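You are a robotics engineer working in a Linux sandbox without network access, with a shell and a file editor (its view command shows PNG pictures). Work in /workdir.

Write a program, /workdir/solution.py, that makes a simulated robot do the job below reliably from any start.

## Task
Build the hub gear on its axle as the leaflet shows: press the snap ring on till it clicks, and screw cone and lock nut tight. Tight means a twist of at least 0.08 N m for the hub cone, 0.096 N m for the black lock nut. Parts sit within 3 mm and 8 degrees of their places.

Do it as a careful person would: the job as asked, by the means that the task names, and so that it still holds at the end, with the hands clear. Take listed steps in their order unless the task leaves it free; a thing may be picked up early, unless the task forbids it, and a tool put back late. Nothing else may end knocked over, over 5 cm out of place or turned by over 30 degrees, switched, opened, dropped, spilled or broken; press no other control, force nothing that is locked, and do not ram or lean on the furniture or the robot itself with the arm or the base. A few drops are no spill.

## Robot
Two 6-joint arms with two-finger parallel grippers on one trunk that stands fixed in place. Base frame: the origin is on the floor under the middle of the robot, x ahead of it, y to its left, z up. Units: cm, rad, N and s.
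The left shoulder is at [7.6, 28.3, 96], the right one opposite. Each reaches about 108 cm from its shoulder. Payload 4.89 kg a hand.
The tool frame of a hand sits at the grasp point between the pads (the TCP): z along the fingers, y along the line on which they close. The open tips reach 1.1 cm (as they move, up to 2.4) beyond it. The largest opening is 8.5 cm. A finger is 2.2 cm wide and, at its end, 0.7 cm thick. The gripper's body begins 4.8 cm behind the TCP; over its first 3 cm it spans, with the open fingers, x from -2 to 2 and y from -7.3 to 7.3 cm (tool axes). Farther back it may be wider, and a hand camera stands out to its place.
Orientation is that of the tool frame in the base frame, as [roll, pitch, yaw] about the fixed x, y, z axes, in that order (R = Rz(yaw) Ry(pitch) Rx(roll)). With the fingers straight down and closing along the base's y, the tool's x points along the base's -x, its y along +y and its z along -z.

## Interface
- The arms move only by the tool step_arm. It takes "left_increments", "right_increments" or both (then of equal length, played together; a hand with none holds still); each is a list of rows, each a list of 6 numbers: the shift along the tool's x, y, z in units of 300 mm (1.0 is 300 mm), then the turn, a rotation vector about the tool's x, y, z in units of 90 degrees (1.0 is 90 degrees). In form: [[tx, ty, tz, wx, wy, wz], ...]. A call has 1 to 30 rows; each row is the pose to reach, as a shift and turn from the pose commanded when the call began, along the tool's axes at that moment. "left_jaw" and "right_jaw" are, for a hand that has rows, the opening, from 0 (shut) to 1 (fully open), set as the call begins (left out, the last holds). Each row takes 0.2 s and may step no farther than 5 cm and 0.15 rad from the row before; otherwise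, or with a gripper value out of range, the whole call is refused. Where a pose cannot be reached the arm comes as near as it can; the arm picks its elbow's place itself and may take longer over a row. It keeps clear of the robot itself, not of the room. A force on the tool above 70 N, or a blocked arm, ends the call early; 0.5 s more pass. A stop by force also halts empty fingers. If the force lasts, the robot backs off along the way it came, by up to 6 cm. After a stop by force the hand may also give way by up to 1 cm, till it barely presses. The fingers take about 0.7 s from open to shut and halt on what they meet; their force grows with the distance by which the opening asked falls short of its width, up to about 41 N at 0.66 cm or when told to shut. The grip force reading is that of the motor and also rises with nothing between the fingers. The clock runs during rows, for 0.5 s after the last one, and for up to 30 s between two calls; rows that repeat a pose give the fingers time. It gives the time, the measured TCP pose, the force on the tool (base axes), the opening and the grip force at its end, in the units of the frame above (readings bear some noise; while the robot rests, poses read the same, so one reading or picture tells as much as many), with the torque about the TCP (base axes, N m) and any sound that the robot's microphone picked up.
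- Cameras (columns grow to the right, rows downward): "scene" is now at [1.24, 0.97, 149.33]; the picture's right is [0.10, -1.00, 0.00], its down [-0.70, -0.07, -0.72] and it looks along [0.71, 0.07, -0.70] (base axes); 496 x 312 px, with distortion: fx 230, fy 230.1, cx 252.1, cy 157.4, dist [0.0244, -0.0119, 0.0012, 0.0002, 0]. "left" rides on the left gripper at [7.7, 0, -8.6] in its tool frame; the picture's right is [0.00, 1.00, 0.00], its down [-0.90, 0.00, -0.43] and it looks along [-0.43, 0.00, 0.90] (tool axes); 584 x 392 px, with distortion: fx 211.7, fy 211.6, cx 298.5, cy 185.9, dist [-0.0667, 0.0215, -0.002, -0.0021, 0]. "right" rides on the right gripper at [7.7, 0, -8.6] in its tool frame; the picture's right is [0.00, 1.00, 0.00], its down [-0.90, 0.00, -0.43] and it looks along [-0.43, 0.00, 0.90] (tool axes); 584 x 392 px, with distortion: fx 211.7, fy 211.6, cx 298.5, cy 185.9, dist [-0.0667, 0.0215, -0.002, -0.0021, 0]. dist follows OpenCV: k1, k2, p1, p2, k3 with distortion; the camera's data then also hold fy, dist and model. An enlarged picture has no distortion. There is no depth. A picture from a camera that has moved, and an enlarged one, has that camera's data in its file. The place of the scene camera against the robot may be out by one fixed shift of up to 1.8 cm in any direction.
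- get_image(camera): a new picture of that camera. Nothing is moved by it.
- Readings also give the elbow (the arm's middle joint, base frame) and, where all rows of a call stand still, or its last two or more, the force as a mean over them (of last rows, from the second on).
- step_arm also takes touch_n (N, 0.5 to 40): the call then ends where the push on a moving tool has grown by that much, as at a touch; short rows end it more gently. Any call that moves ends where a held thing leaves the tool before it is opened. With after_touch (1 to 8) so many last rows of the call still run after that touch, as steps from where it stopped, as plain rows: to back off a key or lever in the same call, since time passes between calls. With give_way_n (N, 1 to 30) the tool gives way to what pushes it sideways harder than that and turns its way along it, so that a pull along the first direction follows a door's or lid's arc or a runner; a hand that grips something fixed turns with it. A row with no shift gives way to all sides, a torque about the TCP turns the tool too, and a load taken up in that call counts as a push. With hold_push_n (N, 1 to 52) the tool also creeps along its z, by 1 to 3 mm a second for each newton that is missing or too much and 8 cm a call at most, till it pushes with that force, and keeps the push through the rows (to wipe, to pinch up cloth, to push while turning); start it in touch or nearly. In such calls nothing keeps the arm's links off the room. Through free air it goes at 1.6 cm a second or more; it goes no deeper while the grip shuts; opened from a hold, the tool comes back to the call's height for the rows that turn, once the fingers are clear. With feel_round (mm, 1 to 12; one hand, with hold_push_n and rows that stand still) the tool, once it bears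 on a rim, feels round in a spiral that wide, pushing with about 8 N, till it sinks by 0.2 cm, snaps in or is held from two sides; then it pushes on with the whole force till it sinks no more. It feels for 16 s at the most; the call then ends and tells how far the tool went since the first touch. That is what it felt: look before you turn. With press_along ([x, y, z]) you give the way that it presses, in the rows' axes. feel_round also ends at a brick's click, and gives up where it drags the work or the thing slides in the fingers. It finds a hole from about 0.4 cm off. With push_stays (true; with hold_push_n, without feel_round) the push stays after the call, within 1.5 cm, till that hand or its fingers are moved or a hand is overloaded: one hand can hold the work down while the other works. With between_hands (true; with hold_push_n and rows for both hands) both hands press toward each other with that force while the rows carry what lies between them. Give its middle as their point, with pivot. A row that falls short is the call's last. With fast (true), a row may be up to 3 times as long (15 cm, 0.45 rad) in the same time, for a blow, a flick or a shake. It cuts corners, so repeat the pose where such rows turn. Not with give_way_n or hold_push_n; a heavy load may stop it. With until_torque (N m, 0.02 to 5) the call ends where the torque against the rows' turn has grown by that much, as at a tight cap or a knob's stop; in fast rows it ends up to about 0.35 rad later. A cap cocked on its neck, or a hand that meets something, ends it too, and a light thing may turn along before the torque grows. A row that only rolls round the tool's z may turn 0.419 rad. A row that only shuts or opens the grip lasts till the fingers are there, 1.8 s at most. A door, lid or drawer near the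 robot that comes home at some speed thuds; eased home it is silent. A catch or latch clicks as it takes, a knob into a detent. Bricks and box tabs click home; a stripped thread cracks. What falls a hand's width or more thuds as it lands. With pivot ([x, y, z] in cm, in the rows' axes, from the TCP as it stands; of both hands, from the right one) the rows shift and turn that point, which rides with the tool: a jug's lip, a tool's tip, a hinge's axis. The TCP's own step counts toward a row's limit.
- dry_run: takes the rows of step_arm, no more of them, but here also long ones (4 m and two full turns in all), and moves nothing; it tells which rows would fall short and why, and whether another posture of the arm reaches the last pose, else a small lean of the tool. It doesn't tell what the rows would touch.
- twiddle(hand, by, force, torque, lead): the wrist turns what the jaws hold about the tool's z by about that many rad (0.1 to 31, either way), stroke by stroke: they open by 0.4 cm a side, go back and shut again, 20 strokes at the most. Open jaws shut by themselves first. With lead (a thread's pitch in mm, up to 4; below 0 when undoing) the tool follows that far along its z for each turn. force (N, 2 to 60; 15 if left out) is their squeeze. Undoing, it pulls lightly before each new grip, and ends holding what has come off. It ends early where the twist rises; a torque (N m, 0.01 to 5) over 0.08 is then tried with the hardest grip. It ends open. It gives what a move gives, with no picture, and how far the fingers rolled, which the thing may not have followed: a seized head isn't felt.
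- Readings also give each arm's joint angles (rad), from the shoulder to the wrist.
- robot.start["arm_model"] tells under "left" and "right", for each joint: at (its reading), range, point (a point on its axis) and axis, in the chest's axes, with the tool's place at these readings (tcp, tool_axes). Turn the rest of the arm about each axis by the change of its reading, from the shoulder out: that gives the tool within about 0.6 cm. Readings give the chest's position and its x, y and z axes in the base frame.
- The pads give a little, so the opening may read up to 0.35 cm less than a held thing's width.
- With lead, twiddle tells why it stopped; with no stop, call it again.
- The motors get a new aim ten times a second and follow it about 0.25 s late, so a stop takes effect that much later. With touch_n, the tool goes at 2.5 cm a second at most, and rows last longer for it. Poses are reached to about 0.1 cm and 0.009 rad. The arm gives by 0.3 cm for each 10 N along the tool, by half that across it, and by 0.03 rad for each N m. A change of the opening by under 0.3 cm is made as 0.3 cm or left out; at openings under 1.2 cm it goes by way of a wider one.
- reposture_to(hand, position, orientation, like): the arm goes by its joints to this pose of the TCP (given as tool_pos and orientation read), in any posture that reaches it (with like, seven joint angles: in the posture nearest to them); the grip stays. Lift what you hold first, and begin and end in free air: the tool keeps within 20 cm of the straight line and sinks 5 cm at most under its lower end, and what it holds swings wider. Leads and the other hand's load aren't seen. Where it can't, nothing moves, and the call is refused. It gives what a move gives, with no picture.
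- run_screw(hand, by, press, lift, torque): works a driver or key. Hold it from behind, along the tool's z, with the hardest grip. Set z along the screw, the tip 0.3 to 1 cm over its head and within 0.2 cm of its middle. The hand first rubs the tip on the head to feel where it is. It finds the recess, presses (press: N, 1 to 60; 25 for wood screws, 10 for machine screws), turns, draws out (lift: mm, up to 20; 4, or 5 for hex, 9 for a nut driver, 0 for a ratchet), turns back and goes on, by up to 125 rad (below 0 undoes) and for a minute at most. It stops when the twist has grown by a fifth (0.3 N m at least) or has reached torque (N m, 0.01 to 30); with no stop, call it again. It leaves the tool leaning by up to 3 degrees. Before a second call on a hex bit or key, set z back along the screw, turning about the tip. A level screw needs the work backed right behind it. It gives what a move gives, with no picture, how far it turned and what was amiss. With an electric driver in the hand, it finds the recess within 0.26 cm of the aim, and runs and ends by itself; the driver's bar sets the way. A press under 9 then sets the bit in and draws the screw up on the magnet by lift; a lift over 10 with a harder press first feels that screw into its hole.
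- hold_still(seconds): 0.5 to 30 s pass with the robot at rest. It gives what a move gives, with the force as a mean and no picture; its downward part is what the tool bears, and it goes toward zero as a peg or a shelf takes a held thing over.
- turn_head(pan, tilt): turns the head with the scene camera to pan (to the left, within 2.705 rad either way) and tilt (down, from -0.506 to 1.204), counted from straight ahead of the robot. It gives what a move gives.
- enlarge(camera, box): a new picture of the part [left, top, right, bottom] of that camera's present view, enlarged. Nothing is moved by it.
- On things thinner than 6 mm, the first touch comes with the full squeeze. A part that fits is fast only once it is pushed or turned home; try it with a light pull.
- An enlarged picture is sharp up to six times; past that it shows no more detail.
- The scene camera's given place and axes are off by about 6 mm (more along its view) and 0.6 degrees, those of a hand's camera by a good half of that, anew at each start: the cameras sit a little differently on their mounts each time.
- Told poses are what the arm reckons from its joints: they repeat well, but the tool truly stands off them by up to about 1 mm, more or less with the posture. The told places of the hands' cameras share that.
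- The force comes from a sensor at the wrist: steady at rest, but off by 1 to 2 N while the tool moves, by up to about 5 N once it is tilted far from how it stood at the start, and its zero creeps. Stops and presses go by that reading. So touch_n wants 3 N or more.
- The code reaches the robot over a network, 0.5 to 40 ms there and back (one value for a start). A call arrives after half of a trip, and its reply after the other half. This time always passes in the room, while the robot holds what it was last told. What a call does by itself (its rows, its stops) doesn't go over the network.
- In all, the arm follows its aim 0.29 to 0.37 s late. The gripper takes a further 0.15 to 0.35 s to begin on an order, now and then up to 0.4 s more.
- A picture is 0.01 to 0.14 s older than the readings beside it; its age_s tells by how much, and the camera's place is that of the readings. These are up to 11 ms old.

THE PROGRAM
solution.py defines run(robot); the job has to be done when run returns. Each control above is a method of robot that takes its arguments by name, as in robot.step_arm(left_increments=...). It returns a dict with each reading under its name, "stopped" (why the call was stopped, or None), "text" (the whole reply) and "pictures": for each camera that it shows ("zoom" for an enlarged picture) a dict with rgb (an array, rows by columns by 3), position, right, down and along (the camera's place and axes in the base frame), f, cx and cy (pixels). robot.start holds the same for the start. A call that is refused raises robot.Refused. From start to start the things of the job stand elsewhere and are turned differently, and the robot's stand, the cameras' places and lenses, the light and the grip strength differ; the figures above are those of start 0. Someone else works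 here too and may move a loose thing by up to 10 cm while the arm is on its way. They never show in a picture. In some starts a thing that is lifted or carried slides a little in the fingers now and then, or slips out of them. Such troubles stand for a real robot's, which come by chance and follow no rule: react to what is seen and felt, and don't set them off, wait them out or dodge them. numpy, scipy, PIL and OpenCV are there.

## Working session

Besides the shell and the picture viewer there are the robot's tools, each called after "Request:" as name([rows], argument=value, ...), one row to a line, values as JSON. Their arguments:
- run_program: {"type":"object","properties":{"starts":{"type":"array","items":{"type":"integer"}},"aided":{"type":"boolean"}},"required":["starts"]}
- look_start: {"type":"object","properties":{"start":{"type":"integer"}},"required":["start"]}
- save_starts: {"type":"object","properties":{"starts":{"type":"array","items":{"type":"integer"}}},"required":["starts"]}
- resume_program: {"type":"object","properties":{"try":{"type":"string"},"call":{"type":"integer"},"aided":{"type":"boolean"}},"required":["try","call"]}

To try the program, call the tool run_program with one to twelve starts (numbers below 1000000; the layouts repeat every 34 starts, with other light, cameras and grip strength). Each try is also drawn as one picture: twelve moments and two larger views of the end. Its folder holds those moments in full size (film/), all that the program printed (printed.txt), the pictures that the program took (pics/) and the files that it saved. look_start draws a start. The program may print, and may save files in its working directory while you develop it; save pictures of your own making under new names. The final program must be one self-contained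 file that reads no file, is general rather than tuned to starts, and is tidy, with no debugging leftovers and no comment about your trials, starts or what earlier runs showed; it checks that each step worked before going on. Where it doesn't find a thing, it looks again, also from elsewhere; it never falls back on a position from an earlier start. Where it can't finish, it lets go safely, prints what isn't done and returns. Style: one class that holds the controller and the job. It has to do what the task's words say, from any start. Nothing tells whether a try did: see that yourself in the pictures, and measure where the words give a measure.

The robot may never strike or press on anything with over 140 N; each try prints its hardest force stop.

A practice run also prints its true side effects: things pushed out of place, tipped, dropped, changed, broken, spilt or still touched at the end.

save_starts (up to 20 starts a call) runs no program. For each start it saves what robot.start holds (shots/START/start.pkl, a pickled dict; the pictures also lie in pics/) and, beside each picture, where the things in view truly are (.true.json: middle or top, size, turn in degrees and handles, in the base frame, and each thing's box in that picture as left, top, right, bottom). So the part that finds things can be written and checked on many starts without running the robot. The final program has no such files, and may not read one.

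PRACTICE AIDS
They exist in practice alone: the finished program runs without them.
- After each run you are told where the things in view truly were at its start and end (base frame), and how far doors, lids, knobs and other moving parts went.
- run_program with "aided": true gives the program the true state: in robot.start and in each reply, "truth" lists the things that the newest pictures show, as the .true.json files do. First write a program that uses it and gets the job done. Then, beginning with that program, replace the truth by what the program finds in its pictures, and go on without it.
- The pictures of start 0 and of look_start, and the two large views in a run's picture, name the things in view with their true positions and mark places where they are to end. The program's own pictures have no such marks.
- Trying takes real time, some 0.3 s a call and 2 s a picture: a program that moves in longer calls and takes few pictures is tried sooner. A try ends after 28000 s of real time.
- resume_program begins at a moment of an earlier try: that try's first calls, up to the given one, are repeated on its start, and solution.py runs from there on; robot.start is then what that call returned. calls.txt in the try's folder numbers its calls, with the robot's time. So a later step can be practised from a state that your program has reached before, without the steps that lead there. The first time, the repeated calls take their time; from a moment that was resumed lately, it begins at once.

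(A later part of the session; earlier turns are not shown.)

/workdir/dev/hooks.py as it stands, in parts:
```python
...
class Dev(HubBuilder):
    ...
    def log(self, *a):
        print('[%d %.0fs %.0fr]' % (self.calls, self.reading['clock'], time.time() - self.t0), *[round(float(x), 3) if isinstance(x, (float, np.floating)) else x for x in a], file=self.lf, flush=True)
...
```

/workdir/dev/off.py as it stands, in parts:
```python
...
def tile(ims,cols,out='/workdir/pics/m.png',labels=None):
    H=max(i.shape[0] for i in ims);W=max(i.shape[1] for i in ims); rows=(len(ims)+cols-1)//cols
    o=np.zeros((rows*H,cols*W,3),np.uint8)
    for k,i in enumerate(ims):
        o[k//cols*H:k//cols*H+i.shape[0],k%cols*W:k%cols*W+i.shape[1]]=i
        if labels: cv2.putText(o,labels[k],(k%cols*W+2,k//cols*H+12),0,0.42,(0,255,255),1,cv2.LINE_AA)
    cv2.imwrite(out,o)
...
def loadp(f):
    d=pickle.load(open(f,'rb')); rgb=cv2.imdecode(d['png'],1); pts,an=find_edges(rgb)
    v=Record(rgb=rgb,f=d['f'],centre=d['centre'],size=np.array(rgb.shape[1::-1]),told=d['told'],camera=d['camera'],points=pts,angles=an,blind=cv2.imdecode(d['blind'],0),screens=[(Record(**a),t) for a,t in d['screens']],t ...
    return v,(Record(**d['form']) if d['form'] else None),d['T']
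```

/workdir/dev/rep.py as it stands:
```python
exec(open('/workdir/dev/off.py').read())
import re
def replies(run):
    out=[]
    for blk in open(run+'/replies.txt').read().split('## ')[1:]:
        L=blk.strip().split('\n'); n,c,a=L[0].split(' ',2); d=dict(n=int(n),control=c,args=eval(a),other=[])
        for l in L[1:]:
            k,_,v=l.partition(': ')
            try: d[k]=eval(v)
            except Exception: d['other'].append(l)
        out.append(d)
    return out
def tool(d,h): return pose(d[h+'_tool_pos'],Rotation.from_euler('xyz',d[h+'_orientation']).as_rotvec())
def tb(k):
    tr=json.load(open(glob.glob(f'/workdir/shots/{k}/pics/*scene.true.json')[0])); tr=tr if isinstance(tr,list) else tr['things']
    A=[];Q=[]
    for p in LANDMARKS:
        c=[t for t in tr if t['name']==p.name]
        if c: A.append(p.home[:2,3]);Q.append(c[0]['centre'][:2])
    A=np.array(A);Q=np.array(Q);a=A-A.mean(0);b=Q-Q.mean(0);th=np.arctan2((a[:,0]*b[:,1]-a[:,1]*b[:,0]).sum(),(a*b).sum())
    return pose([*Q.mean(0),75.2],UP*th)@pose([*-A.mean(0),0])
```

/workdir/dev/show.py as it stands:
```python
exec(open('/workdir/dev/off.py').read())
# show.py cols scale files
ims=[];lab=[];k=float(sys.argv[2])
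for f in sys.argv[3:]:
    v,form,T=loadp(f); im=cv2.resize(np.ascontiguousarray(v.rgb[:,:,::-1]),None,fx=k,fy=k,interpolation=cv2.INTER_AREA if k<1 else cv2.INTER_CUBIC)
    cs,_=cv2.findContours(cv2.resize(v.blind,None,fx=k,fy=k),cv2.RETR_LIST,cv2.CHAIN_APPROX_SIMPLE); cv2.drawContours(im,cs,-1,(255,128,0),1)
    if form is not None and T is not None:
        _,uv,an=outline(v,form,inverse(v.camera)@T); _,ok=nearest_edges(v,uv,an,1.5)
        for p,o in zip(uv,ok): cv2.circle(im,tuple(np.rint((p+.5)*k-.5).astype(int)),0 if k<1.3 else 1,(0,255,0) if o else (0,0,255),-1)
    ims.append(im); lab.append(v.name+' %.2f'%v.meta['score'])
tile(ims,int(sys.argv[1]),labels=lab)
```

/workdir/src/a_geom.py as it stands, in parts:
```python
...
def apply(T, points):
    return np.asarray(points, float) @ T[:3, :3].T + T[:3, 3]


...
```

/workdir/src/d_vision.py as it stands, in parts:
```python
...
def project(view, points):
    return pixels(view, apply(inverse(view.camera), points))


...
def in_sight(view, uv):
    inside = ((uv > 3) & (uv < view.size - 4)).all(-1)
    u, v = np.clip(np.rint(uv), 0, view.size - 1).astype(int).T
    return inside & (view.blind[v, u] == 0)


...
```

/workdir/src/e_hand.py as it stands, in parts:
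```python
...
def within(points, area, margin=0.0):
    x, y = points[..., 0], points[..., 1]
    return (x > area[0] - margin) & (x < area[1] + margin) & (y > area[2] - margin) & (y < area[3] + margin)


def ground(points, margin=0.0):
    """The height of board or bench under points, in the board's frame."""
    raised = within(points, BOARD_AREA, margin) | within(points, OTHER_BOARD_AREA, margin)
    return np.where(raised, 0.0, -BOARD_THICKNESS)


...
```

Request:
run_program(starts=[0,1,2,3,4,5,6,7,8,9], aided=true)

```text
start 0: the program ran to its end; ended at 132 s after 69 calls; force stops 0; side effects: none; picture: runs/013_start0/film.png
truly, at the start (base frame, cm): planet carrier middle [75.9, 4.6, 76.6], turned 98.0 degrees; sun gear middle [89.9, 19.4, 76.1], turned -90.0 degrees; planet gear middle [75.5, 10.4, 76.1], turned -90.0 degrees; planet gear middle [75.5, 15.4, 76.1], turned -90.0 degrees; planet gear middle [75.5, 20.4, 76.1], turned -90.0 degrees; planet gear middle [75.4, 25.4, 76.1], turned -90.0 degrees; carrier plate middle [81.9, 12.4, 76.4], turned -90.0 degrees; gear ring middle [83.7, 31.7, 76.3], turned 12.0 degrees; clutch middle [82.5, 19.7, 76.2], turned -90.0 degrees; clutch spring middle [69.8, 27.9, 74.7], turned 31.0 degrees; spring collar middle [78.1, 30.7, 76.2], turned -90.0 degrees; ball ring middle [89.0, -8.1, 75.9], turned -90.0 degrees; ball cage middle [89.3, -16.9, 76.3], turned -90.0 degrees; driver middle [95.3, -28.6, 75.7], turned 64.0 degrees; hub sprocket middle [78.8, -9.3, 76.1], turned -90.0 degrees; lock washer middle [74.4, -20.7, 76.2], turned -90.0 degrees
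truly, at the end (base frame, cm): planet carrier middle [75.9, 4.6, 76.6], turned 98.0 degrees; sun gear middle [89.9, 19.4, 76.1], turned -90.0 degrees; planet gear middle [75.5, 10.4, 76.1], turned -90.0 degrees; planet gear middle [75.5, 15.4, 76.1], turned -90.0 degrees; planet gear middle [75.5, 20.4, 76.1], turned -90.0 degrees; planet gear middle [75.4, 25.4, 76.1], turned -90.0 degrees; carrier plate middle [81.9, 12.4, 76.4], turned -90.0 degrees; gear ring middle [83.7, 31.7, 76.3], turned 12.0 degrees; clutch middle [82.5, 19.7, 76.2], turned -90.0 degrees; clutch spring middle [69.8, 27.9, 74.7], turned 31.0 degrees; spring collar middle [78.1, 30.7, 76.2], turned -90.0 degrees; ball ring middle [89.0, -8.1, 75.9], turned -90.0 degrees; ball cage middle [89.3, -16.9, 76.3], turned -90.0 degrees; driver middle [95.3, -28.6, 75.7], turned 64.0 degrees; hub sprocket middle [78.8, -9.3, 76.1], turned -90.0 degrees; lock washer middle [74.4, -20.7, 76.2], turned -90.0 degrees

start 1: the program ran to its end; ended at 125 s after 70 calls; force stops 0; side effects: none; picture: runs/013_start1/film.png
truly, at the start (base frame, cm): planet carrier middle [89.3, 3.6, 76.6], turned -100.0 degrees; sun gear middle [91.1, 9.7, 76.1], turned -100.0 degrees; planet gear middle [75.3, 3.3, 76.1], turned -100.0 degrees; planet gear middle [76.2, 8.2, 76.1], turned -100.0 degrees; planet gear middle [77.1, 13.1, 76.1], turned -100.0 degrees; planet gear middle [77.9, 18.0, 76.1], turned -100.0 degrees; carrier plate middle [82.0, 4.1, 76.4], turned -100.0 degrees; gear ring middle [97.8, 18.7, 75.9], turned -162.0 degrees; clutch middle [83.8, 11.2, 76.2], turned -100.0 degrees; clutch spring middle [76.4, -3.2, 75.9], turned -100.0 degrees; spring collar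 middle [81.5, 22.8, 76.2], turned -100.0 degrees; ball ring middle [85.4, -17.3, 75.9], turned -100.0 degrees; ball cage middle [84.2, -26.0, 76.3], turned -100.0 degrees; driver middle [87.6, -37.4, 75.9], turned -73.0 degrees; hub sprocket middle [75.1, -16.7, 76.1], turned -100.0 degrees; lock washer middle [68.9, -27.1, 76.2], turned -100.0 degrees
truly, at the end (base frame, cm): planet carrier middle [89.3, 3.6, 76.6], turned -100.0 degrees; sun gear middle [91.1, 9.7, 76.1], turned -100.0 degrees; planet gear middle [75.3, 3.3, 76.1], turned -100.0 degrees; planet gear middle [76.2, 8.2, 76.1], turned -100.0 degrees; planet gear middle [77.1, 13.1, 76.1], turned -100.0 degrees; planet gear middle [77.9, 18.0, 76.1], turned -100.0 degrees; carrier plate middle [82.0, 4.1, 76.4], turned -100.0 degrees; gear ring middle [97.8, 18.7, 75.9], turned -162.0 degrees; clutch middle [83.8, 11.2, 76.2], turned -100.0 degrees; clutch spring middle [76.4, -3.2, 75.9], turned -100.0 degrees; spring collar middle [81.5, 22.8, 76.2], turned -100.0 degrees; ball ring middle [85.4, -17.3, 75.9], turned -100.0 degrees; ball cage middle [84.2, -26.0, 76.3], turned -100.0 degrees; driver middle [87.6, -37.4, 75.9], turned -73.0 degrees; hub sprocket middle [75.1, -16.7, 76.1], turned -100.0 degrees; lock washer middle [68.9, -27.1, 76.2], turned -100.0 degrees

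start 2: the program ran to its end; ended at 133 s after 73 calls; force stops 0; side effects: none; picture: runs/013_start2/film.png
truly, at the start (base frame, cm): planet carrier middle [84.5, 21.7, 76.6], turned -81.0 degrees; sun gear middle [84.2, 28.0, 76.1], turned -81.0 degrees; planet gear middle [71.4, 16.8, 76.1], turned -81.0 degrees; planet gear middle [70.6, 21.7, 76.1], turned -81.0 degrees; planet gear middle [69.8, 26.7, 76.1], turned -81.0 degrees; planet gear middle [69.0, 31.6, 76.1], turned -81.0 degrees; carrier plate middle [77.4, 19.8, 76.4], turned -81.0 degrees; gear ring middle [85.3, 40.0, 76.3], turned -38.0 degrees; clutch middle [76.8, 27.1, 76.2], turned -81.0 degrees; clutch spring middle [78.7, 31.1, 75.9], turned -143.0 degrees; spring collar middle [70.8, 37.3, 76.2], turned -81.0 degrees; ball ring middle [87.6, 0.7, 75.9], turned -81.0 degrees; ball cage middle [89.3, -8.0, 76.3], turned -81.0 degrees; driver middle [96.3, -14.4, 75.7], turned -107.0 degrees; hub sprocket middle [77.7, -2.1, 76.1], turned -81.0 degrees; lock washer middle [75.2, -14.0, 76.2], turned -81.0 degrees
truly, at the end (base frame, cm): planet carrier middle [84.5, 21.7, 76.6], turned -81.0 degrees; sun gear middle [84.2, 28.0, 76.1], turned -81.0 degrees; planet gear middle [71.4, 16.8, 76.1], turned -81.0 degrees; planet gear middle [70.6, 21.7, 76.1], turned -81.0 degrees; planet gear middle [69.8, 26.7, 76.1], turned -81.0 degrees; planet gear middle [69.0, 31.6, 76.1], turned -81.0 degrees; carrier plate middle [77.4, 19.8, 76.4], turned -81.0 degrees; gear ring middle [85.3, 40.0, 76.3], turned -38.0 degrees; clutch middle [76.8, 27.1, 76.2], turned -81.0 degrees; clutch spring middle [78.7, 31.1, 75.9], turned -143.0 degrees; spring collar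 middle [70.8, 37.3, 76.2], turned -81.0 degrees; ball ring middle [87.6, 0.7, 75.9], turned -81.0 degrees; ball cage middle [89.3, -8.0, 76.3], turned -81.0 degrees; driver middle [96.3, -14.4, 75.7], turned -107.0 degrees; hub sprocket middle [77.7, -2.1, 76.1], turned -81.0 degrees; lock washer middle [75.2, -14.0, 76.2], turned -81.0 degrees

start 3: the program ran to its end; ended at 132 s after 69 calls; force stops 0; side effects: none; picture: runs/013_start3/film.png
truly, at the start (base frame, cm): planet carrier middle [96.1, 36.2, 75.4], turned 172.0 degrees; sun gear middle [89.4, 26.6, 76.1], turned -85.0 degrees; planet gear middle [75.9, 16.4, 76.1], turned -85.0 degrees; planet gear middle [75.4, 21.4, 76.1], turned -85.0 degrees; planet gear middle [75.0, 26.4, 76.1], turned -85.0 degrees; planet gear middle [74.5, 31.3, 76.1], turned -85.0 degrees; carrier plate middle [82.1, 18.9, 76.4], turned -85.0 degrees; gear ring middle [83.8, 40.1, 76.3], turned -21.0 degrees; clutch middle [82.0, 26.3, 76.2], turned -85.0 degrees; clutch spring middle [75.1, 11.1, 75.9], turned -52.0 degrees; spring collar middle [76.8, 36.8, 76.2], turned -85.0 degrees; ball ring middle [90.8, -0.9, 75.9], turned -85.0 degrees; ball cage middle [91.9, -9.6, 76.3], turned -85.0 degrees; driver middle [100.9, -20.8, 75.2], turned -25.0 degrees; hub sprocket middle [80.8, -3.0, 76.1], turned -85.0 degrees; lock washer middle [77.4, -14.6, 76.2], turned -85.0 degrees
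truly, at the end (base frame, cm): planet carrier middle [96.1, 36.2, 75.4], turned 172.0 degrees; sun gear middle [89.4, 26.6, 76.1], turned -85.0 degrees; planet gear middle [75.9, 16.4, 76.1], turned -85.0 degrees; planet gear middle [75.4, 21.4, 76.1], turned -85.0 degrees; planet gear middle [75.0, 26.4, 76.1], turned -85.0 degrees; planet gear middle [74.5, 31.3, 76.1], turned -85.0 degrees; carrier plate middle [82.1, 18.9, 76.4], turned -85.0 degrees; gear ring middle [83.8, 40.1, 76.3], turned -21.0 degrees; clutch middle [82.0, 26.3, 76.2], turned -85.0 degrees; clutch spring middle [75.1, 11.1, 75.9], turned -52.0 degrees; spring collar middle [76.8, 36.8, 76.2], turned -85.0 degrees; ball ring middle [90.8, -0.9, 75.9], turned -85.0 degrees; ball cage middle [91.9, -9.6, 76.3], turned -85.0 degrees; driver middle [100.9, -20.8, 75.2], turned -25.0 degrees; hub sprocket middle [80.8, -3.0, 76.1], turned -85.0 degrees; lock washer middle [77.4, -14.6, 76.2], turned -85.0 degrees

start 4: the program ran to its end; ended at 131 s after 71 calls; force stops 0; side effects: none; picture: runs/013_start4/film.png
truly, at the start (base frame, cm): planet carrier middle [79.9, 50.1, 75.4], turned 77.0 degrees; sun gear middle [75.3, 39.9, 76.1], turned -79.0 degrees; planet gear middle [62.8, 28.4, 76.1], turned -79.0 degrees; planet gear middle [61.9, 33.3, 76.1], turned -79.0 degrees; planet gear middle [60.9, 38.2, 76.1], turned -79.0 degrees; planet gear middle [60.0, 43.1, 76.1], turned -79.0 degrees; carrier plate middle [68.7, 31.5, 76.4], turned -79.0 degrees; gear ring middle [67.8, 53.7, 76.2], turned -70.0 degrees; clutch middle [68.0, 38.8, 76.2], turned -79.0 degrees; clutch spring middle [56.6, 45.7, 75.9], turned 52.0 degrees; spring collar middle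 [61.7, 48.8, 76.2], turned -79.0 degrees; ball ring middle [75.8, 32.9, 75.9], turned 177.0 degrees; ball cage middle [81.3, 4.1, 76.3], turned -79.0 degrees; driver middle [86.2, -2.6, 76.3], turned -18.0 degrees; hub sprocket middle [69.6, 9.6, 76.1], turned -79.0 degrees; lock washer middle [67.3, -2.3, 76.2], turned -79.0 degrees
truly, at the end (base frame, cm): planet carrier middle [79.9, 50.1, 75.4], turned 77.0 degrees; sun gear middle [75.3, 39.9, 76.1], turned -79.0 degrees; planet gear middle [62.8, 28.4, 76.1], turned -79.0 degrees; planet gear middle [61.9, 33.3, 76.1], turned -79.0 degrees; planet gear middle [60.9, 38.2, 76.1], turned -79.0 degrees; planet gear middle [60.0, 43.1, 76.1], turned -79.0 degrees; carrier plate middle [68.7, 31.5, 76.4], turned -79.0 degrees; gear ring middle [67.8, 53.7, 76.2], turned -70.0 degrees; clutch middle [68.0, 38.8, 76.2], turned -79.0 degrees; clutch spring middle [56.6, 45.7, 75.9], turned 52.0 degrees; spring collar middle [61.7, 48.8, 76.2], turned -79.0 degrees; ball ring middle [75.8, 32.9, 75.9], turned 177.0 degrees; ball cage middle [81.3, 4.1, 76.3], turned -79.0 degrees; driver middle [86.2, -2.6, 76.3], turned -18.0 degrees; hub sprocket middle [69.6, 9.6, 76.1], turned -79.0 degrees; lock washer middle [67.3, -2.3, 76.2], turned -79.0 degrees

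start 5: the program ran to its end; ended at 19 s after 11 calls; force stops 0; side effects: none; picture: runs/013_start5/film.png
truly, at the start (base frame, cm): planet carrier middle [82.3, 28.9, 76.6], turned -84.0 degrees; sun gear middle [82.3, 35.2, 76.1], turned -84.0 degrees; planet gear middle [69.0, 24.7, 76.1], turned -84.0 degrees; planet gear middle [68.4, 29.7, 76.1], turned -84.0 degrees; planet gear middle [67.9, 34.7, 76.1], turned -84.0 degrees; planet gear middle [67.4, 39.6, 76.1], turned -84.0 degrees; carrier plate middle [75.1, 27.4, 76.4], turned -84.0 degrees; gear ring middle [87.1, 44.8, 75.8], turned -68.0 degrees; clutch middle [74.9, 34.7, 76.2], turned -84.0 degrees; clutch spring middle [76.1, 46.8, 75.9], turned 111.0 degrees; spring collar middle [69.5, 45.2, 76.2], turned -84.0 degrees; ball ring middle [66.7, 18.0, 75.9], turned 24.0 degrees; ball cage middle [85.5, -1.0, 76.3], turned -84.0 degrees; driver middle [86.1, -9.3, 76.3], turned -84.0 degrees; hub sprocket middle [74.3, 5.5, 76.1], turned -84.0 degrees; lock washer middle [71.1, -6.2, 76.2], turned -84.0 degrees
truly, at the end (base frame, cm): planet carrier middle [82.3, 28.9, 76.6], turned -84.0 degrees; sun gear middle [82.3, 35.2, 76.1], turned -84.0 degrees; planet gear middle [69.0, 24.7, 76.1], turned -84.0 degrees; planet gear middle [68.4, 29.7, 76.1], turned -84.0 degrees; planet gear middle [67.9, 34.7, 76.1], turned -84.0 degrees; planet gear middle [67.4, 39.6, 76.1], turned -84.0 degrees; carrier plate middle [75.1, 27.4, 76.4], turned -84.0 degrees; gear ring middle [87.1, 44.8, 75.8], turned -68.0 degrees; clutch middle [74.9, 34.7, 76.2], turned -84.0 degrees; clutch spring middle [76.1, 46.8, 75.9], turned 111.0 degrees; spring collar middle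 [69.5, 45.2, 76.2], turned -84.0 degrees; ball ring middle [66.7, 18.0, 75.9], turned 24.0 degrees; ball cage middle [85.5, -1.0, 76.3], turned -84.0 degrees; driver middle [86.1, -9.3, 76.3], turned -84.0 degrees; hub sprocket middle [74.3, 5.5, 76.1], turned -84.0 degrees; lock washer middle [71.1, -6.2, 76.2], turned -84.0 degrees

start 6: the program ran to its end; ended at 140 s after 71 calls; force stops 0; side effects: none; picture: runs/013_start6/film.png
truly, at the start (base frame, cm): planet carrier middle [93.1, 27.2, 76.6], turned -85.0 degrees; sun gear middle [93.2, 33.5, 76.1], turned -85.0 degrees; planet gear middle [79.7, 23.3, 76.1], turned -85.0 degrees; planet gear middle [79.2, 28.2, 76.1], turned -85.0 degrees; planet gear middle [78.8, 33.2, 76.1], turned -85.0 degrees; planet gear middle [78.3, 38.2, 76.1], turned -85.0 degrees; carrier plate middle [85.9, 25.8, 76.4], turned -85.0 degrees; gear ring middle [91.0, 42.4, 76.3], turned -85.0 degrees; clutch middle [85.8, 33.2, 76.2], turned -85.0 degrees; clutch spring middle [96.6, 43.6, 74.7], turned 95.0 degrees; spring collar middle [80.5, 43.7, 76.2], turned -85.0 degrees; ball ring middle [94.7, 6.1, 75.9], turned -85.0 degrees; ball cage middle [95.8, -2.7, 76.3], turned -85.0 degrees; driver middle [100.2, -12.7, 76.3], turned -135.0 degrees; hub sprocket middle [84.7, 3.9, 76.1], turned -85.0 degrees; lock washer middle [81.3, -7.7, 76.2], turned -85.0 degrees
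truly, at the end (base frame, cm): planet carrier middle [93.1, 27.2, 76.6], turned -85.0 degrees; sun gear middle [93.2, 33.5, 76.1], turned -85.0 degrees; planet gear middle [79.7, 23.3, 76.1], turned -85.0 degrees; planet gear middle [79.2, 28.2, 76.1], turned -85.0 degrees; planet gear middle [78.8, 33.2, 76.1], turned -85.0 degrees; planet gear middle [78.3, 38.2, 76.1], turned -85.0 degrees; carrier plate middle [85.9, 25.8, 76.4], turned -85.0 degrees; gear ring middle [91.0, 42.4, 76.3], turned -85.0 degrees; clutch middle [85.8, 33.2, 76.2], turned -85.0 degrees; clutch spring middle [96.6, 43.6, 74.7], turned 95.0 degrees; spring collar middle [80.5, 43.7, 76.2], turned -85.0 degrees; ball ring middle [94.7, 6.1, 75.9], turned -85.0 degrees; ball cage middle [95.8, -2.7, 76.3], turned -85.0 degrees; driver middle [100.2, -12.7, 76.3], turned -135.0 degrees; hub sprocket middle [84.7, 3.9, 76.1], turned -85.0 degrees; lock washer middle [81.3, -7.7, 76.2], turned -85.0 degrees

start 7: the program ran to its end; ended at 129 s after 71 calls; force stops 0; side effects: none; picture: runs/013_start7/film.png
truly, at the start (base frame, cm): planet carrier middle [101.7, 2.5, 75.4], turned -170.0 degrees; sun gear middle [92.5, -5.6, 76.1], turned -103.0 degrees; planet gear middle [76.4, -11.0, 76.1], turned -103.0 degrees; planet gear middle [77.5, -6.1, 76.1], turned -103.0 degrees; planet gear middle [78.7, -1.2, 76.1], turned -103.0 degrees; planet gear middle [79.9, 3.6, 76.1], turned -103.0 degrees; carrier plate middle [83.1, -10.5, 76.4], turned -103.0 degrees; gear ring middle [89.8, 7.6, 76.3], turned 29.0 degrees; clutch middle [85.3, -3.5, 76.2], turned -103.0 degrees; clutch spring middle [74.5, 0.1, 74.7], turned -171.0 degrees; spring collar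 middle [83.7, 8.2, 76.2], turned -103.0 degrees; ball ring middle [85.1, -32.1, 75.9], turned -103.0 degrees; ball cage middle [83.3, -40.7, 76.3], turned -103.0 degrees; driver middle [81.1, -48.8, 76.3], turned -103.0 degrees; hub sprocket middle [74.9, -30.9, 76.1], turned -103.0 degrees; lock washer middle [68.0, -40.8, 76.2], turned -103.0 degrees
truly, at the end (base frame, cm): planet carrier middle [101.7, 2.5, 75.4], turned -170.0 degrees; sun gear middle [92.5, -5.6, 76.1], turned -103.0 degrees; planet gear middle [76.4, -11.0, 76.1], turned -103.0 degrees; planet gear middle [77.5, -6.1, 76.1], turned -103.0 degrees; planet gear middle [78.7, -1.2, 76.1], turned -103.0 degrees; planet gear middle [79.9, 3.6, 76.1], turned -103.0 degrees; carrier plate middle [83.1, -10.5, 76.4], turned -103.0 degrees; gear ring middle [89.8, 7.6, 76.3], turned 29.0 degrees; clutch middle [85.3, -3.5, 76.2], turned -103.0 degrees; clutch spring middle [74.5, 0.1, 74.7], turned -171.0 degrees; spring collar middle [83.7, 8.2, 76.2], turned -103.0 degrees; ball ring middle [85.1, -32.1, 75.9], turned -103.0 degrees; ball cage middle [83.3, -40.7, 76.3], turned -103.0 degrees; driver middle [81.1, -48.8, 76.3], turned -103.0 degrees; hub sprocket middle [74.9, -30.9, 76.1], turned -103.0 degrees; lock washer middle [68.0, -40.8, 76.2], turned -103.0 degrees

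start 8: the program ran to its end; ended at 126 s after 69 calls; force stops 0; side effects: none; picture: runs/013_start8/film.png
truly, at the start (base frame, cm): planet carrier middle [87.8, -6.0, 76.6], turned -98.0 degrees; sun gear middle [89.3, 0.2, 76.1], turned -98.0 degrees; planet gear middle [73.8, -6.7, 76.1], turned -98.0 degrees; planet gear middle [74.5, -1.8, 76.1], turned -98.0 degrees; planet gear middle [75.2, 3.2, 76.1], turned -98.0 degrees; planet gear middle [75.9, 8.1, 76.1], turned -98.0 degrees; carrier plate middle [80.4, -5.7, 76.4], turned -98.0 degrees; gear ring middle [95.2, 8.8, 76.0], turned -107.0 degrees; clutch middle [82.0, 1.5, 76.2], turned -98.0 degrees; clutch spring middle [87.7, 6.3, 75.9], turned -104.0 degrees; spring collar middle [79.3, 13.0, 76.2], turned -98.0 degrees; ball ring middle [70.5, -15.7, 75.9], turned 76.0 degrees; ball cage middle [83.6, -35.7, 76.3], turned -98.0 degrees; driver middle [89.2, -48.1, 75.2], turned 30.0 degrees; hub sprocket middle [74.2, -26.7, 76.1], turned -98.0 degrees; lock washer middle [68.3, -37.3, 76.2], turned -98.0 degrees
truly, at the end (base frame, cm): planet carrier middle [87.8, -6.0, 76.6], turned -98.0 degrees; sun gear middle [89.3, 0.2, 76.1], turned -98.0 degrees; planet gear middle [73.8, -6.7, 76.1], turned -98.0 degrees; planet gear middle [74.5, -1.8, 76.1], turned -98.0 degrees; planet gear middle [75.2, 3.2, 76.1], turned -98.0 degrees; planet gear middle [75.9, 8.1, 76.1], turned -98.0 degrees; carrier plate middle [80.4, -5.7, 76.4], turned -98.0 degrees; gear ring middle [95.2, 8.8, 76.0], turned -107.0 degrees; clutch middle [82.0, 1.5, 76.2], turned -98.0 degrees; clutch spring middle [87.7, 6.3, 75.9], turned -104.0 degrees; spring collar middle [79.3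, 13.0, 76.2], turned -98.0 degrees; ball ring middle [70.5, -15.7, 75.9], turned 76.0 degrees; ball cage middle [83.6, -35.7, 76.3], turned -98.0 degrees; driver middle [89.2, -48.1, 75.2], turned 30.0 degrees; hub sprocket middle [74.2, -26.7, 76.1], turned -98.0 degrees; lock washer middle [68.3, -37.3, 76.2], turned -98.0 degrees

start 9: the program ran to its end; ended at 136 s after 70 calls; force stops 0; side effects: none; picture: runs/013_start9/film.png
truly, at the start (base frame, cm): planet carrier middle [91.7, 23.5, 76.6], turned -87.0 degrees; sun gear middle [92.1, 29.8, 76.1], turned -87.0 degrees; planet gear middle [78.2, 20.1, 76.1], turned -87.0 degrees; planet gear middle [77.9, 25.1, 76.1], turned -87.0 degrees; planet gear middle [77.7, 30.1, 76.1], turned -87.0 degrees; planet gear middle [77.4, 35.1, 76.1], turned -87.0 degrees; carrier plate middle [84.5, 22.4, 76.4], turned -87.0 degrees; gear ring middle [96.5, 39.1, 75.9], turned 112.0 degrees; clutch middle [84.7, 29.7, 76.2], turned -87.0 degrees; clutch spring middle [81.8, 44.7, 74.7], turned -86.0 degrees; spring collar middle [79.8, 40.5, 76.2], turned -87.0 degrees; ball ring middle [77.7, 10.3, 75.9], turned 11.0 degrees; ball cage middle [93.2, -6.5, 76.3], turned -87.0 degrees; driver middle [100.6, -16.7, 75.2], turned -100.0 degrees; hub sprocket middle [82.4, 0.6, 76.1], turned -87.0 degrees; lock washer middle [78.5, -10.9, 76.2], turned -87.0 degrees
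truly, at the end (base frame, cm): planet carrier middle [91.7, 23.5, 76.6], turned -87.0 degrees; sun gear middle [92.1, 29.8, 76.1], turned -87.0 degrees; planet gear middle [78.2, 20.1, 76.1], turned -87.0 degrees; planet gear middle [77.9, 25.1, 76.1], turned -87.0 degrees; planet gear middle [77.7, 30.1, 76.1], turned -87.0 degrees; planet gear middle [77.4, 35.1, 76.1], turned -87.0 degrees; carrier plate middle [84.5, 22.4, 76.4], turned -87.0 degrees; gear ring middle [96.5, 39.1, 75.9], turned 112.0 degrees; clutch middle [84.7, 29.7, 76.2], turned -87.0 degrees; clutch spring middle [81.8, 44.7, 74.7], turned -86.0 degrees; spring collar middle [79.8, 40.5, 76.2], turned -87.0 degrees; ball ring middle [77.7, 10.3, 75.9], turned 11.0 degrees; ball cage middle [93.2, -6.5, 76.3], turned -87.0 degrees; driver middle [100.6, -16.7, 75.2], turned -100.0 degrees; hub sprocket middle [82.4, 0.6, 76.1], turned -87.0 degrees; lock washer middle [78.5, -10.9, 76.2], turned -87.0 degrees
```

```bash
cd /workdir; for d in runs/013*; do echo $d; grep -v _tile $d/log.txt | cut -c1-170; done; python3 dev/show.py 3 0.8 runs/013_start5/00[1-4]*pkl runs/013_start[01]/002*pkl
```

```text
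runs/013_start0
[0 0s 0r] 1799018641.976
[4 7s 4r]    >> get_image ['taken']
[5 7s 6r] 001_board 0.688 [ 1.557 -0.42  -0.748]
[7 13s 10r] 002_close 0.842 [ 0.526  0.299 -0.337]
[37 70s 48r] calibrated right [ 0.207  0.047 -0.338  0.002  0.004 -0.009 -0.375  0.349  0.327  0.01 ] 32 0.337 0.959
[69 132s 89r] calibrated left [-0.304  0.108  0.322  0.006 -0.001  0.007  0.032  0.052  0.023  0.001] 47 0.435 1.207
[69 132s 89r] board [85.741  2.23  75.189] 0.233 [-0.032 -0.052 -0.023]
[69 132s 89r] STATE end
[69 132s 89r] 1799018730.959
runs/013_start1
[0 0s 0r] 1799018642.046
[4 7s 5r]    >> get_image ['taken']
[5 7s 6r] 001_board 0.672 [ 0.295 -0.237  0.876]
[7 12s 10r] 002_close 0.503 [ 1.347  0.328 -0.167]
[37 54s 39r] calibrated right [ 0.061 -0.006  0.066 -0.002  0.004  0.01  -0.088  0.333  0.182  0.014] 33 0.506 1.977
[70 125s 86r] calibrated left [-0.17   0.086  0.175  0.003  0.001 -0.002 -0.021  0.083 -0.076  0.001] 48 0.418 1.346
[70 125s 86r] board [84.064 -6.537 75.215] -9.861 [ 0.021 -0.083  0.076]
[70 125s 86r] STATE end
[70 125s 86r] 1799018728.12
runs/013_start2
[0 0s 0r] 1799018628.916
[4 7s 4r]    >> get_image ['taken']
[5 7s 6r] 001_board 0.656 [ 1.348 -0.164 -0.286]
[7 13s 10r] 002_close 0.361 [ 1.55  -0.273 -0.264]
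[9 15s 13r] 003_close 0.784 [ 1.436 -0.52   0.023]
[41 78s 54r] calibrated right [-0.324 -0.252  0.214  0.002  0.008 -0.001 -0.283 -0.086 -0.039 -0.003] 28 0.544 1.308
[73 133s 92r] calibrated left [-0.541  0.193  0.372 -0.008  0.005 -0.002  0.056 -0.013  0.005 -0.001] 48 0.318 0.766
[73 133s 92r] board [82.746 10.425 75.184] 9.355 [-0.056  0.013 -0.005]
[73 133s 92r] STATE end
[73 133s 92r] 1799018720.734
runs/013_start3
[0 0s 0r] 1799018628.786
[4 8s 4r]    >> get_image ['taken']
[5 8s 7r] 001_board 0.608 [-0.175 -0.149  1.627]
[7 14s 11r] 002_close 0.797 [-0.781 -1.208  0.304]
[37 72s 49r] calibrated right [-0.135 -0.329  0.245 -0.001  0.006 -0.003 -0.272  0.108 -0.335  0.005] 31 0.399 0.98
[69 132s 89r] calibrated left [-0.066  0.382  0.428  0.002 -0.006  0.004  0.034  0.031  0.053 -0.001] 45 0.346 0.971
[69 132s 89r] board [86.749  9.187 75.169] 5.166 [-0.034 -0.031 -0.053]
[69 132s 89r] STATE end
[69 132s 89r] 1799018717.858
runs/013_start4
[0 0s 0r] 1799018613.917
[4 8s 5r]    >> get_image ['taken']
[5 8s 6r] 001_board 0.55 [ 1.623 -0.488 -0.97 ]
[7 14s 11r] 002_close 0.334 [ 1.215 -0.284 -0.517]
[9 17s 14r] 003_close 0.84 [ 1.588 -0.717 -0.072]
[39 72s 51r] calibrated right [-0.413  0.074  0.158 -0.002 -0.005  0.002  0.462 -0.528  0.044 -0.009] 28 0.472 1.598
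[71 131s 90r] calibrated left [ 0.176  0.205  0.112  0.003 -0.006  0.002 -0.005 -0.055 -0.051 -0.001] 49 0.336 1.165
[71 131s 90r] board [74.314 22.278 75.173] 10.686 [0.005 0.055 0.051]
[71 131s 90r] STATE end
[71 131s 90r] 1799018703.708
runs/013_start5
[0 0s 0r] 1799018628.694
[4 8s 4r]    >> get_image ['taken']
[5 8s 7r] 001_board 0.661 [-0.058 -0.176  1.388]
[7 14s 11r] 002_close 0.239 [-3.59  -1.776 -0.28 ]
[9 16s 14r] 003_close 0.246 [-3.067 -1.922 -0.112]
[11 19s 17r] 004_close 0.11 [-3.745 -2.088  0.025]
[11 19s 17r] Traceback (most recent call last):
  File "solution.py", line 1177, in run
    views = s.map_bench(); s.log('board', s.board[:3, 3], np.degrees(yaw_of(s.board)), s.offset['left'])
  File "solution.py", line 867, in map_bench
    self.close_in("right")
    ~~~~~~~~~~~~~^^^^^^^^^
  File "solution.py", line 860, in close_in
    raise RuntimeError("the parts are not on their pegs")
RuntimeError: the parts are not on their pegs

runs/013_start6
[0 0s 0r] 1799018613.981
[4 8s 5r]    >> get_image ['taken']
[5 8s 6r] 001_board 0.661 [ 1.284 -0.537 -0.123]
[7 14s 10r] 002_close 0.754 [ 0.179 -0.252 -0.426]
[39 77s 51r] calibrated right [ 0.089  0.446  0.131 -0.004  0.004  0.003  0.563  0.185  0.258 -0.003] 29 0.39 0.951
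[71 140s 92r] calibrated left [ 0.254 -0.093 -0.468 -0.005  0.002  0.     0.074 -0.026  0.173 -0.001] 46 0.32 0.925
[71 140s 92r] board [90.545 16.153 75.032] 5.314 [-0.074  0.026 -0.173]
[71 140s 92r] STATE end
[71 140s 92r] 1799018706.31
runs/013_start7
[0 0s 0r] 1799018628.671
[4 7s 4r]    >> get_image ['taken']
[5 7s 7r] 001_board 0.677 [1.236 0.205 0.534]
[7 11s 10r] 002_close 0.857 [-0.561 -1.534  0.361]
[37 52s 39r] calibrated right [-0.324  0.209  0.51   0.002  0.    -0.001  0.18  -0.397 -0.367  0.002] 32 0.449 1.38
[71 129s 87r] calibrated left [ 0.381 -0.034  0.427  0.006 -0.005 -0.001  0.044  0.039  0.039  0.   ] 51 0.403 1.156
[71 129s 87r] board [ 84.419 -21.246  75.194] -13.398 [-0.044 -0.039 -0.039]
[71 129s 87r] STATE end
[71 129s 87r] 1799018715.731
runs/013_start8
[0 0s 0r] 1799018613.928
[4 8s 4r]    >> get_image ['taken']
[5 8s 6r] 001_board 0.746 [ 1.139 -0.48   0.162]
[7 12s 9r] 002_close 0.616 [ 1.229  0.619 -0.768]
[37 55s 41r] calibrated right [-0.321 -0.026 -1.217 -0.002  0.006 -0.003 -0.534 -0.165  0.767  0.006] 32 0.388 1.014
[69 126s 86r] calibrated left [-0.055 -0.233 -0.573 -0.011 -0.003  0.     0.008  0.015  0.092  0.   ] 48 0.342 1.152
[69 126s 86r] board [ 82.801 -16.185  75.199] -8.008 [-0.008 -0.015 -0.092]
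[69 126s 86r] STATE end
[69 126s 86r] 1799018700.136
runs/013_start9
[0 0s 0r] 1799018614.028
[4 6s 4r]    >> get_image ['taken']
[5 6s 5r] 001_board 0.735 [ 1.015 -0.302 -0.216]
[7 12s 10r] 002_close 0.729 [ 0.926  0.416 -0.177]
[38 74s 51r] calibrated right [-0.421 -0.043  0.036  0.     0.002  0.005  0.004 -0.499  0.141 -0.008] 29 0.453 1.876
[70 136s 91r] calibrated left [-0.131  0.153  0.198  0.002 -0.003 -0.008  0.002  0.112 -0.044  0.001] 46 0.323 0.791
[70 136s 91r] board [88.801 12.475 75.163] 2.94 [-0.002 -0.112  0.044]
[70 136s 92r] STATE end
[70 136s 92r] 1799018705.755
```

View /workdir/pics/m.png

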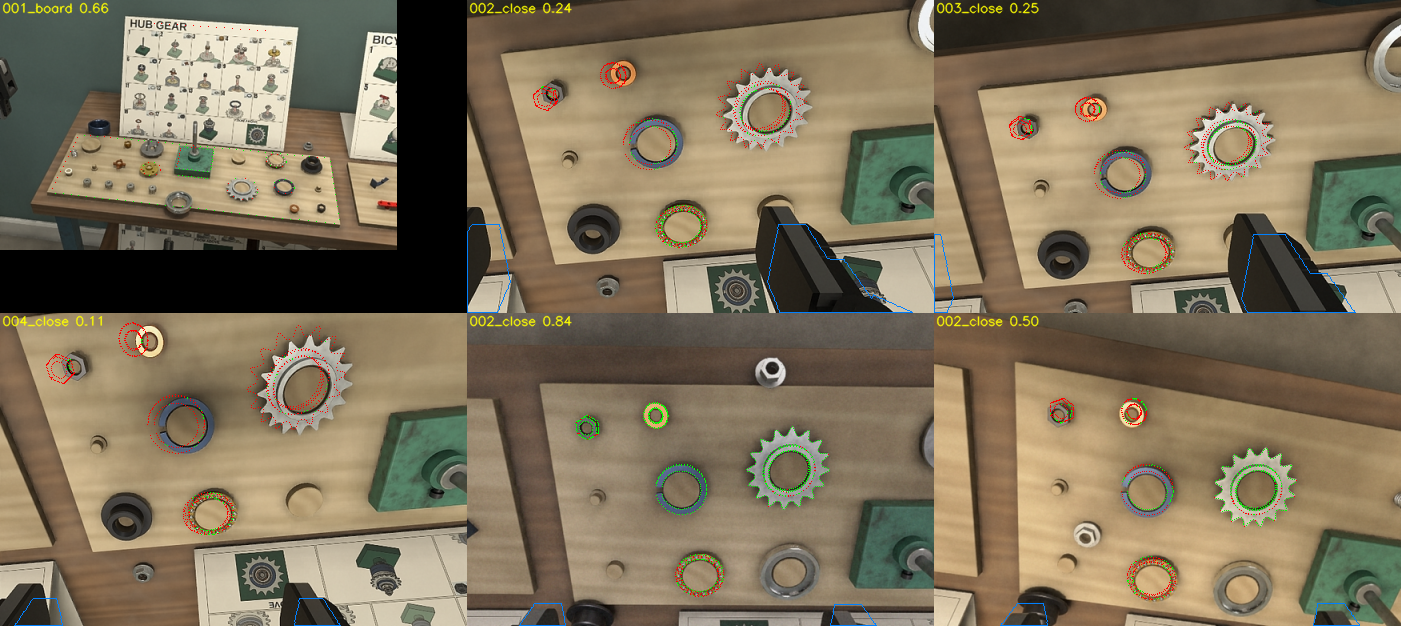

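```bash
cd /workdir
cat > dev/t.py <<'E'
exec(open('/workdir/dev/rep.py').read())
BENCH_AREA=(-16.3,30,-90,34)
def oddness(view,board,cells):
    """cells: ... x 2 in the board frame"""
    floor=ground(cells); uv=project(view,apply(board,np.dstack([cells,floor+0.5]))).astype(np.float32)
    logs=np.log(cv2.GaussianBlur(view.rgb.astype(np.float32),(0,0),2)+4)
    tint=cv2.remap(logs-logs.mean(2,keepdims=True),uv[...,0],uv[...,1],cv2.INTER_LINEAR)
    seen=in_sight(view,uv.reshape(-1,2)).reshape(floor.shape)&within(cells,BENCH_AREA,-.2)&~within(cells,(7.8,40,-22,21.5))
    odd=np.min([np.linalg.norm(tint-np.median(tint[m],axis=0),axis=2) for m in (seen&(floor==0),seen&(floor<0)) if m.sum()>200],axis=0)
    return np.where(seen,odd,np.nan)
ims=[]
cells=np.dstack(np.meshgrid(np.arange(17,-18,-.15),np.arange(36,-40,-.15),indexing='ij'))
import warnings; warnings.simplefilter('ignore')
for k in (0,1,2,3,4,6,7,8,9):
    V=[loadp(f)[0] for f in sorted(glob.glob(f'runs/013_start{k}/*tile.pkl'))]
    O=np.nanmedian([oddness(v,v.meta['board'],cells) for v in V],axis=0)
    im=cv2.applyColorMap(np.clip(np.nan_to_num(O)*255/.3,0,255).astype(np.uint8),cv2.COLORMAP_JET); im[np.isnan(O)]=0; ims.append(im)
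tile(ims,3,labels=list('012346789'))
E
python3 dev/t.py
```

```text
(no output)
```

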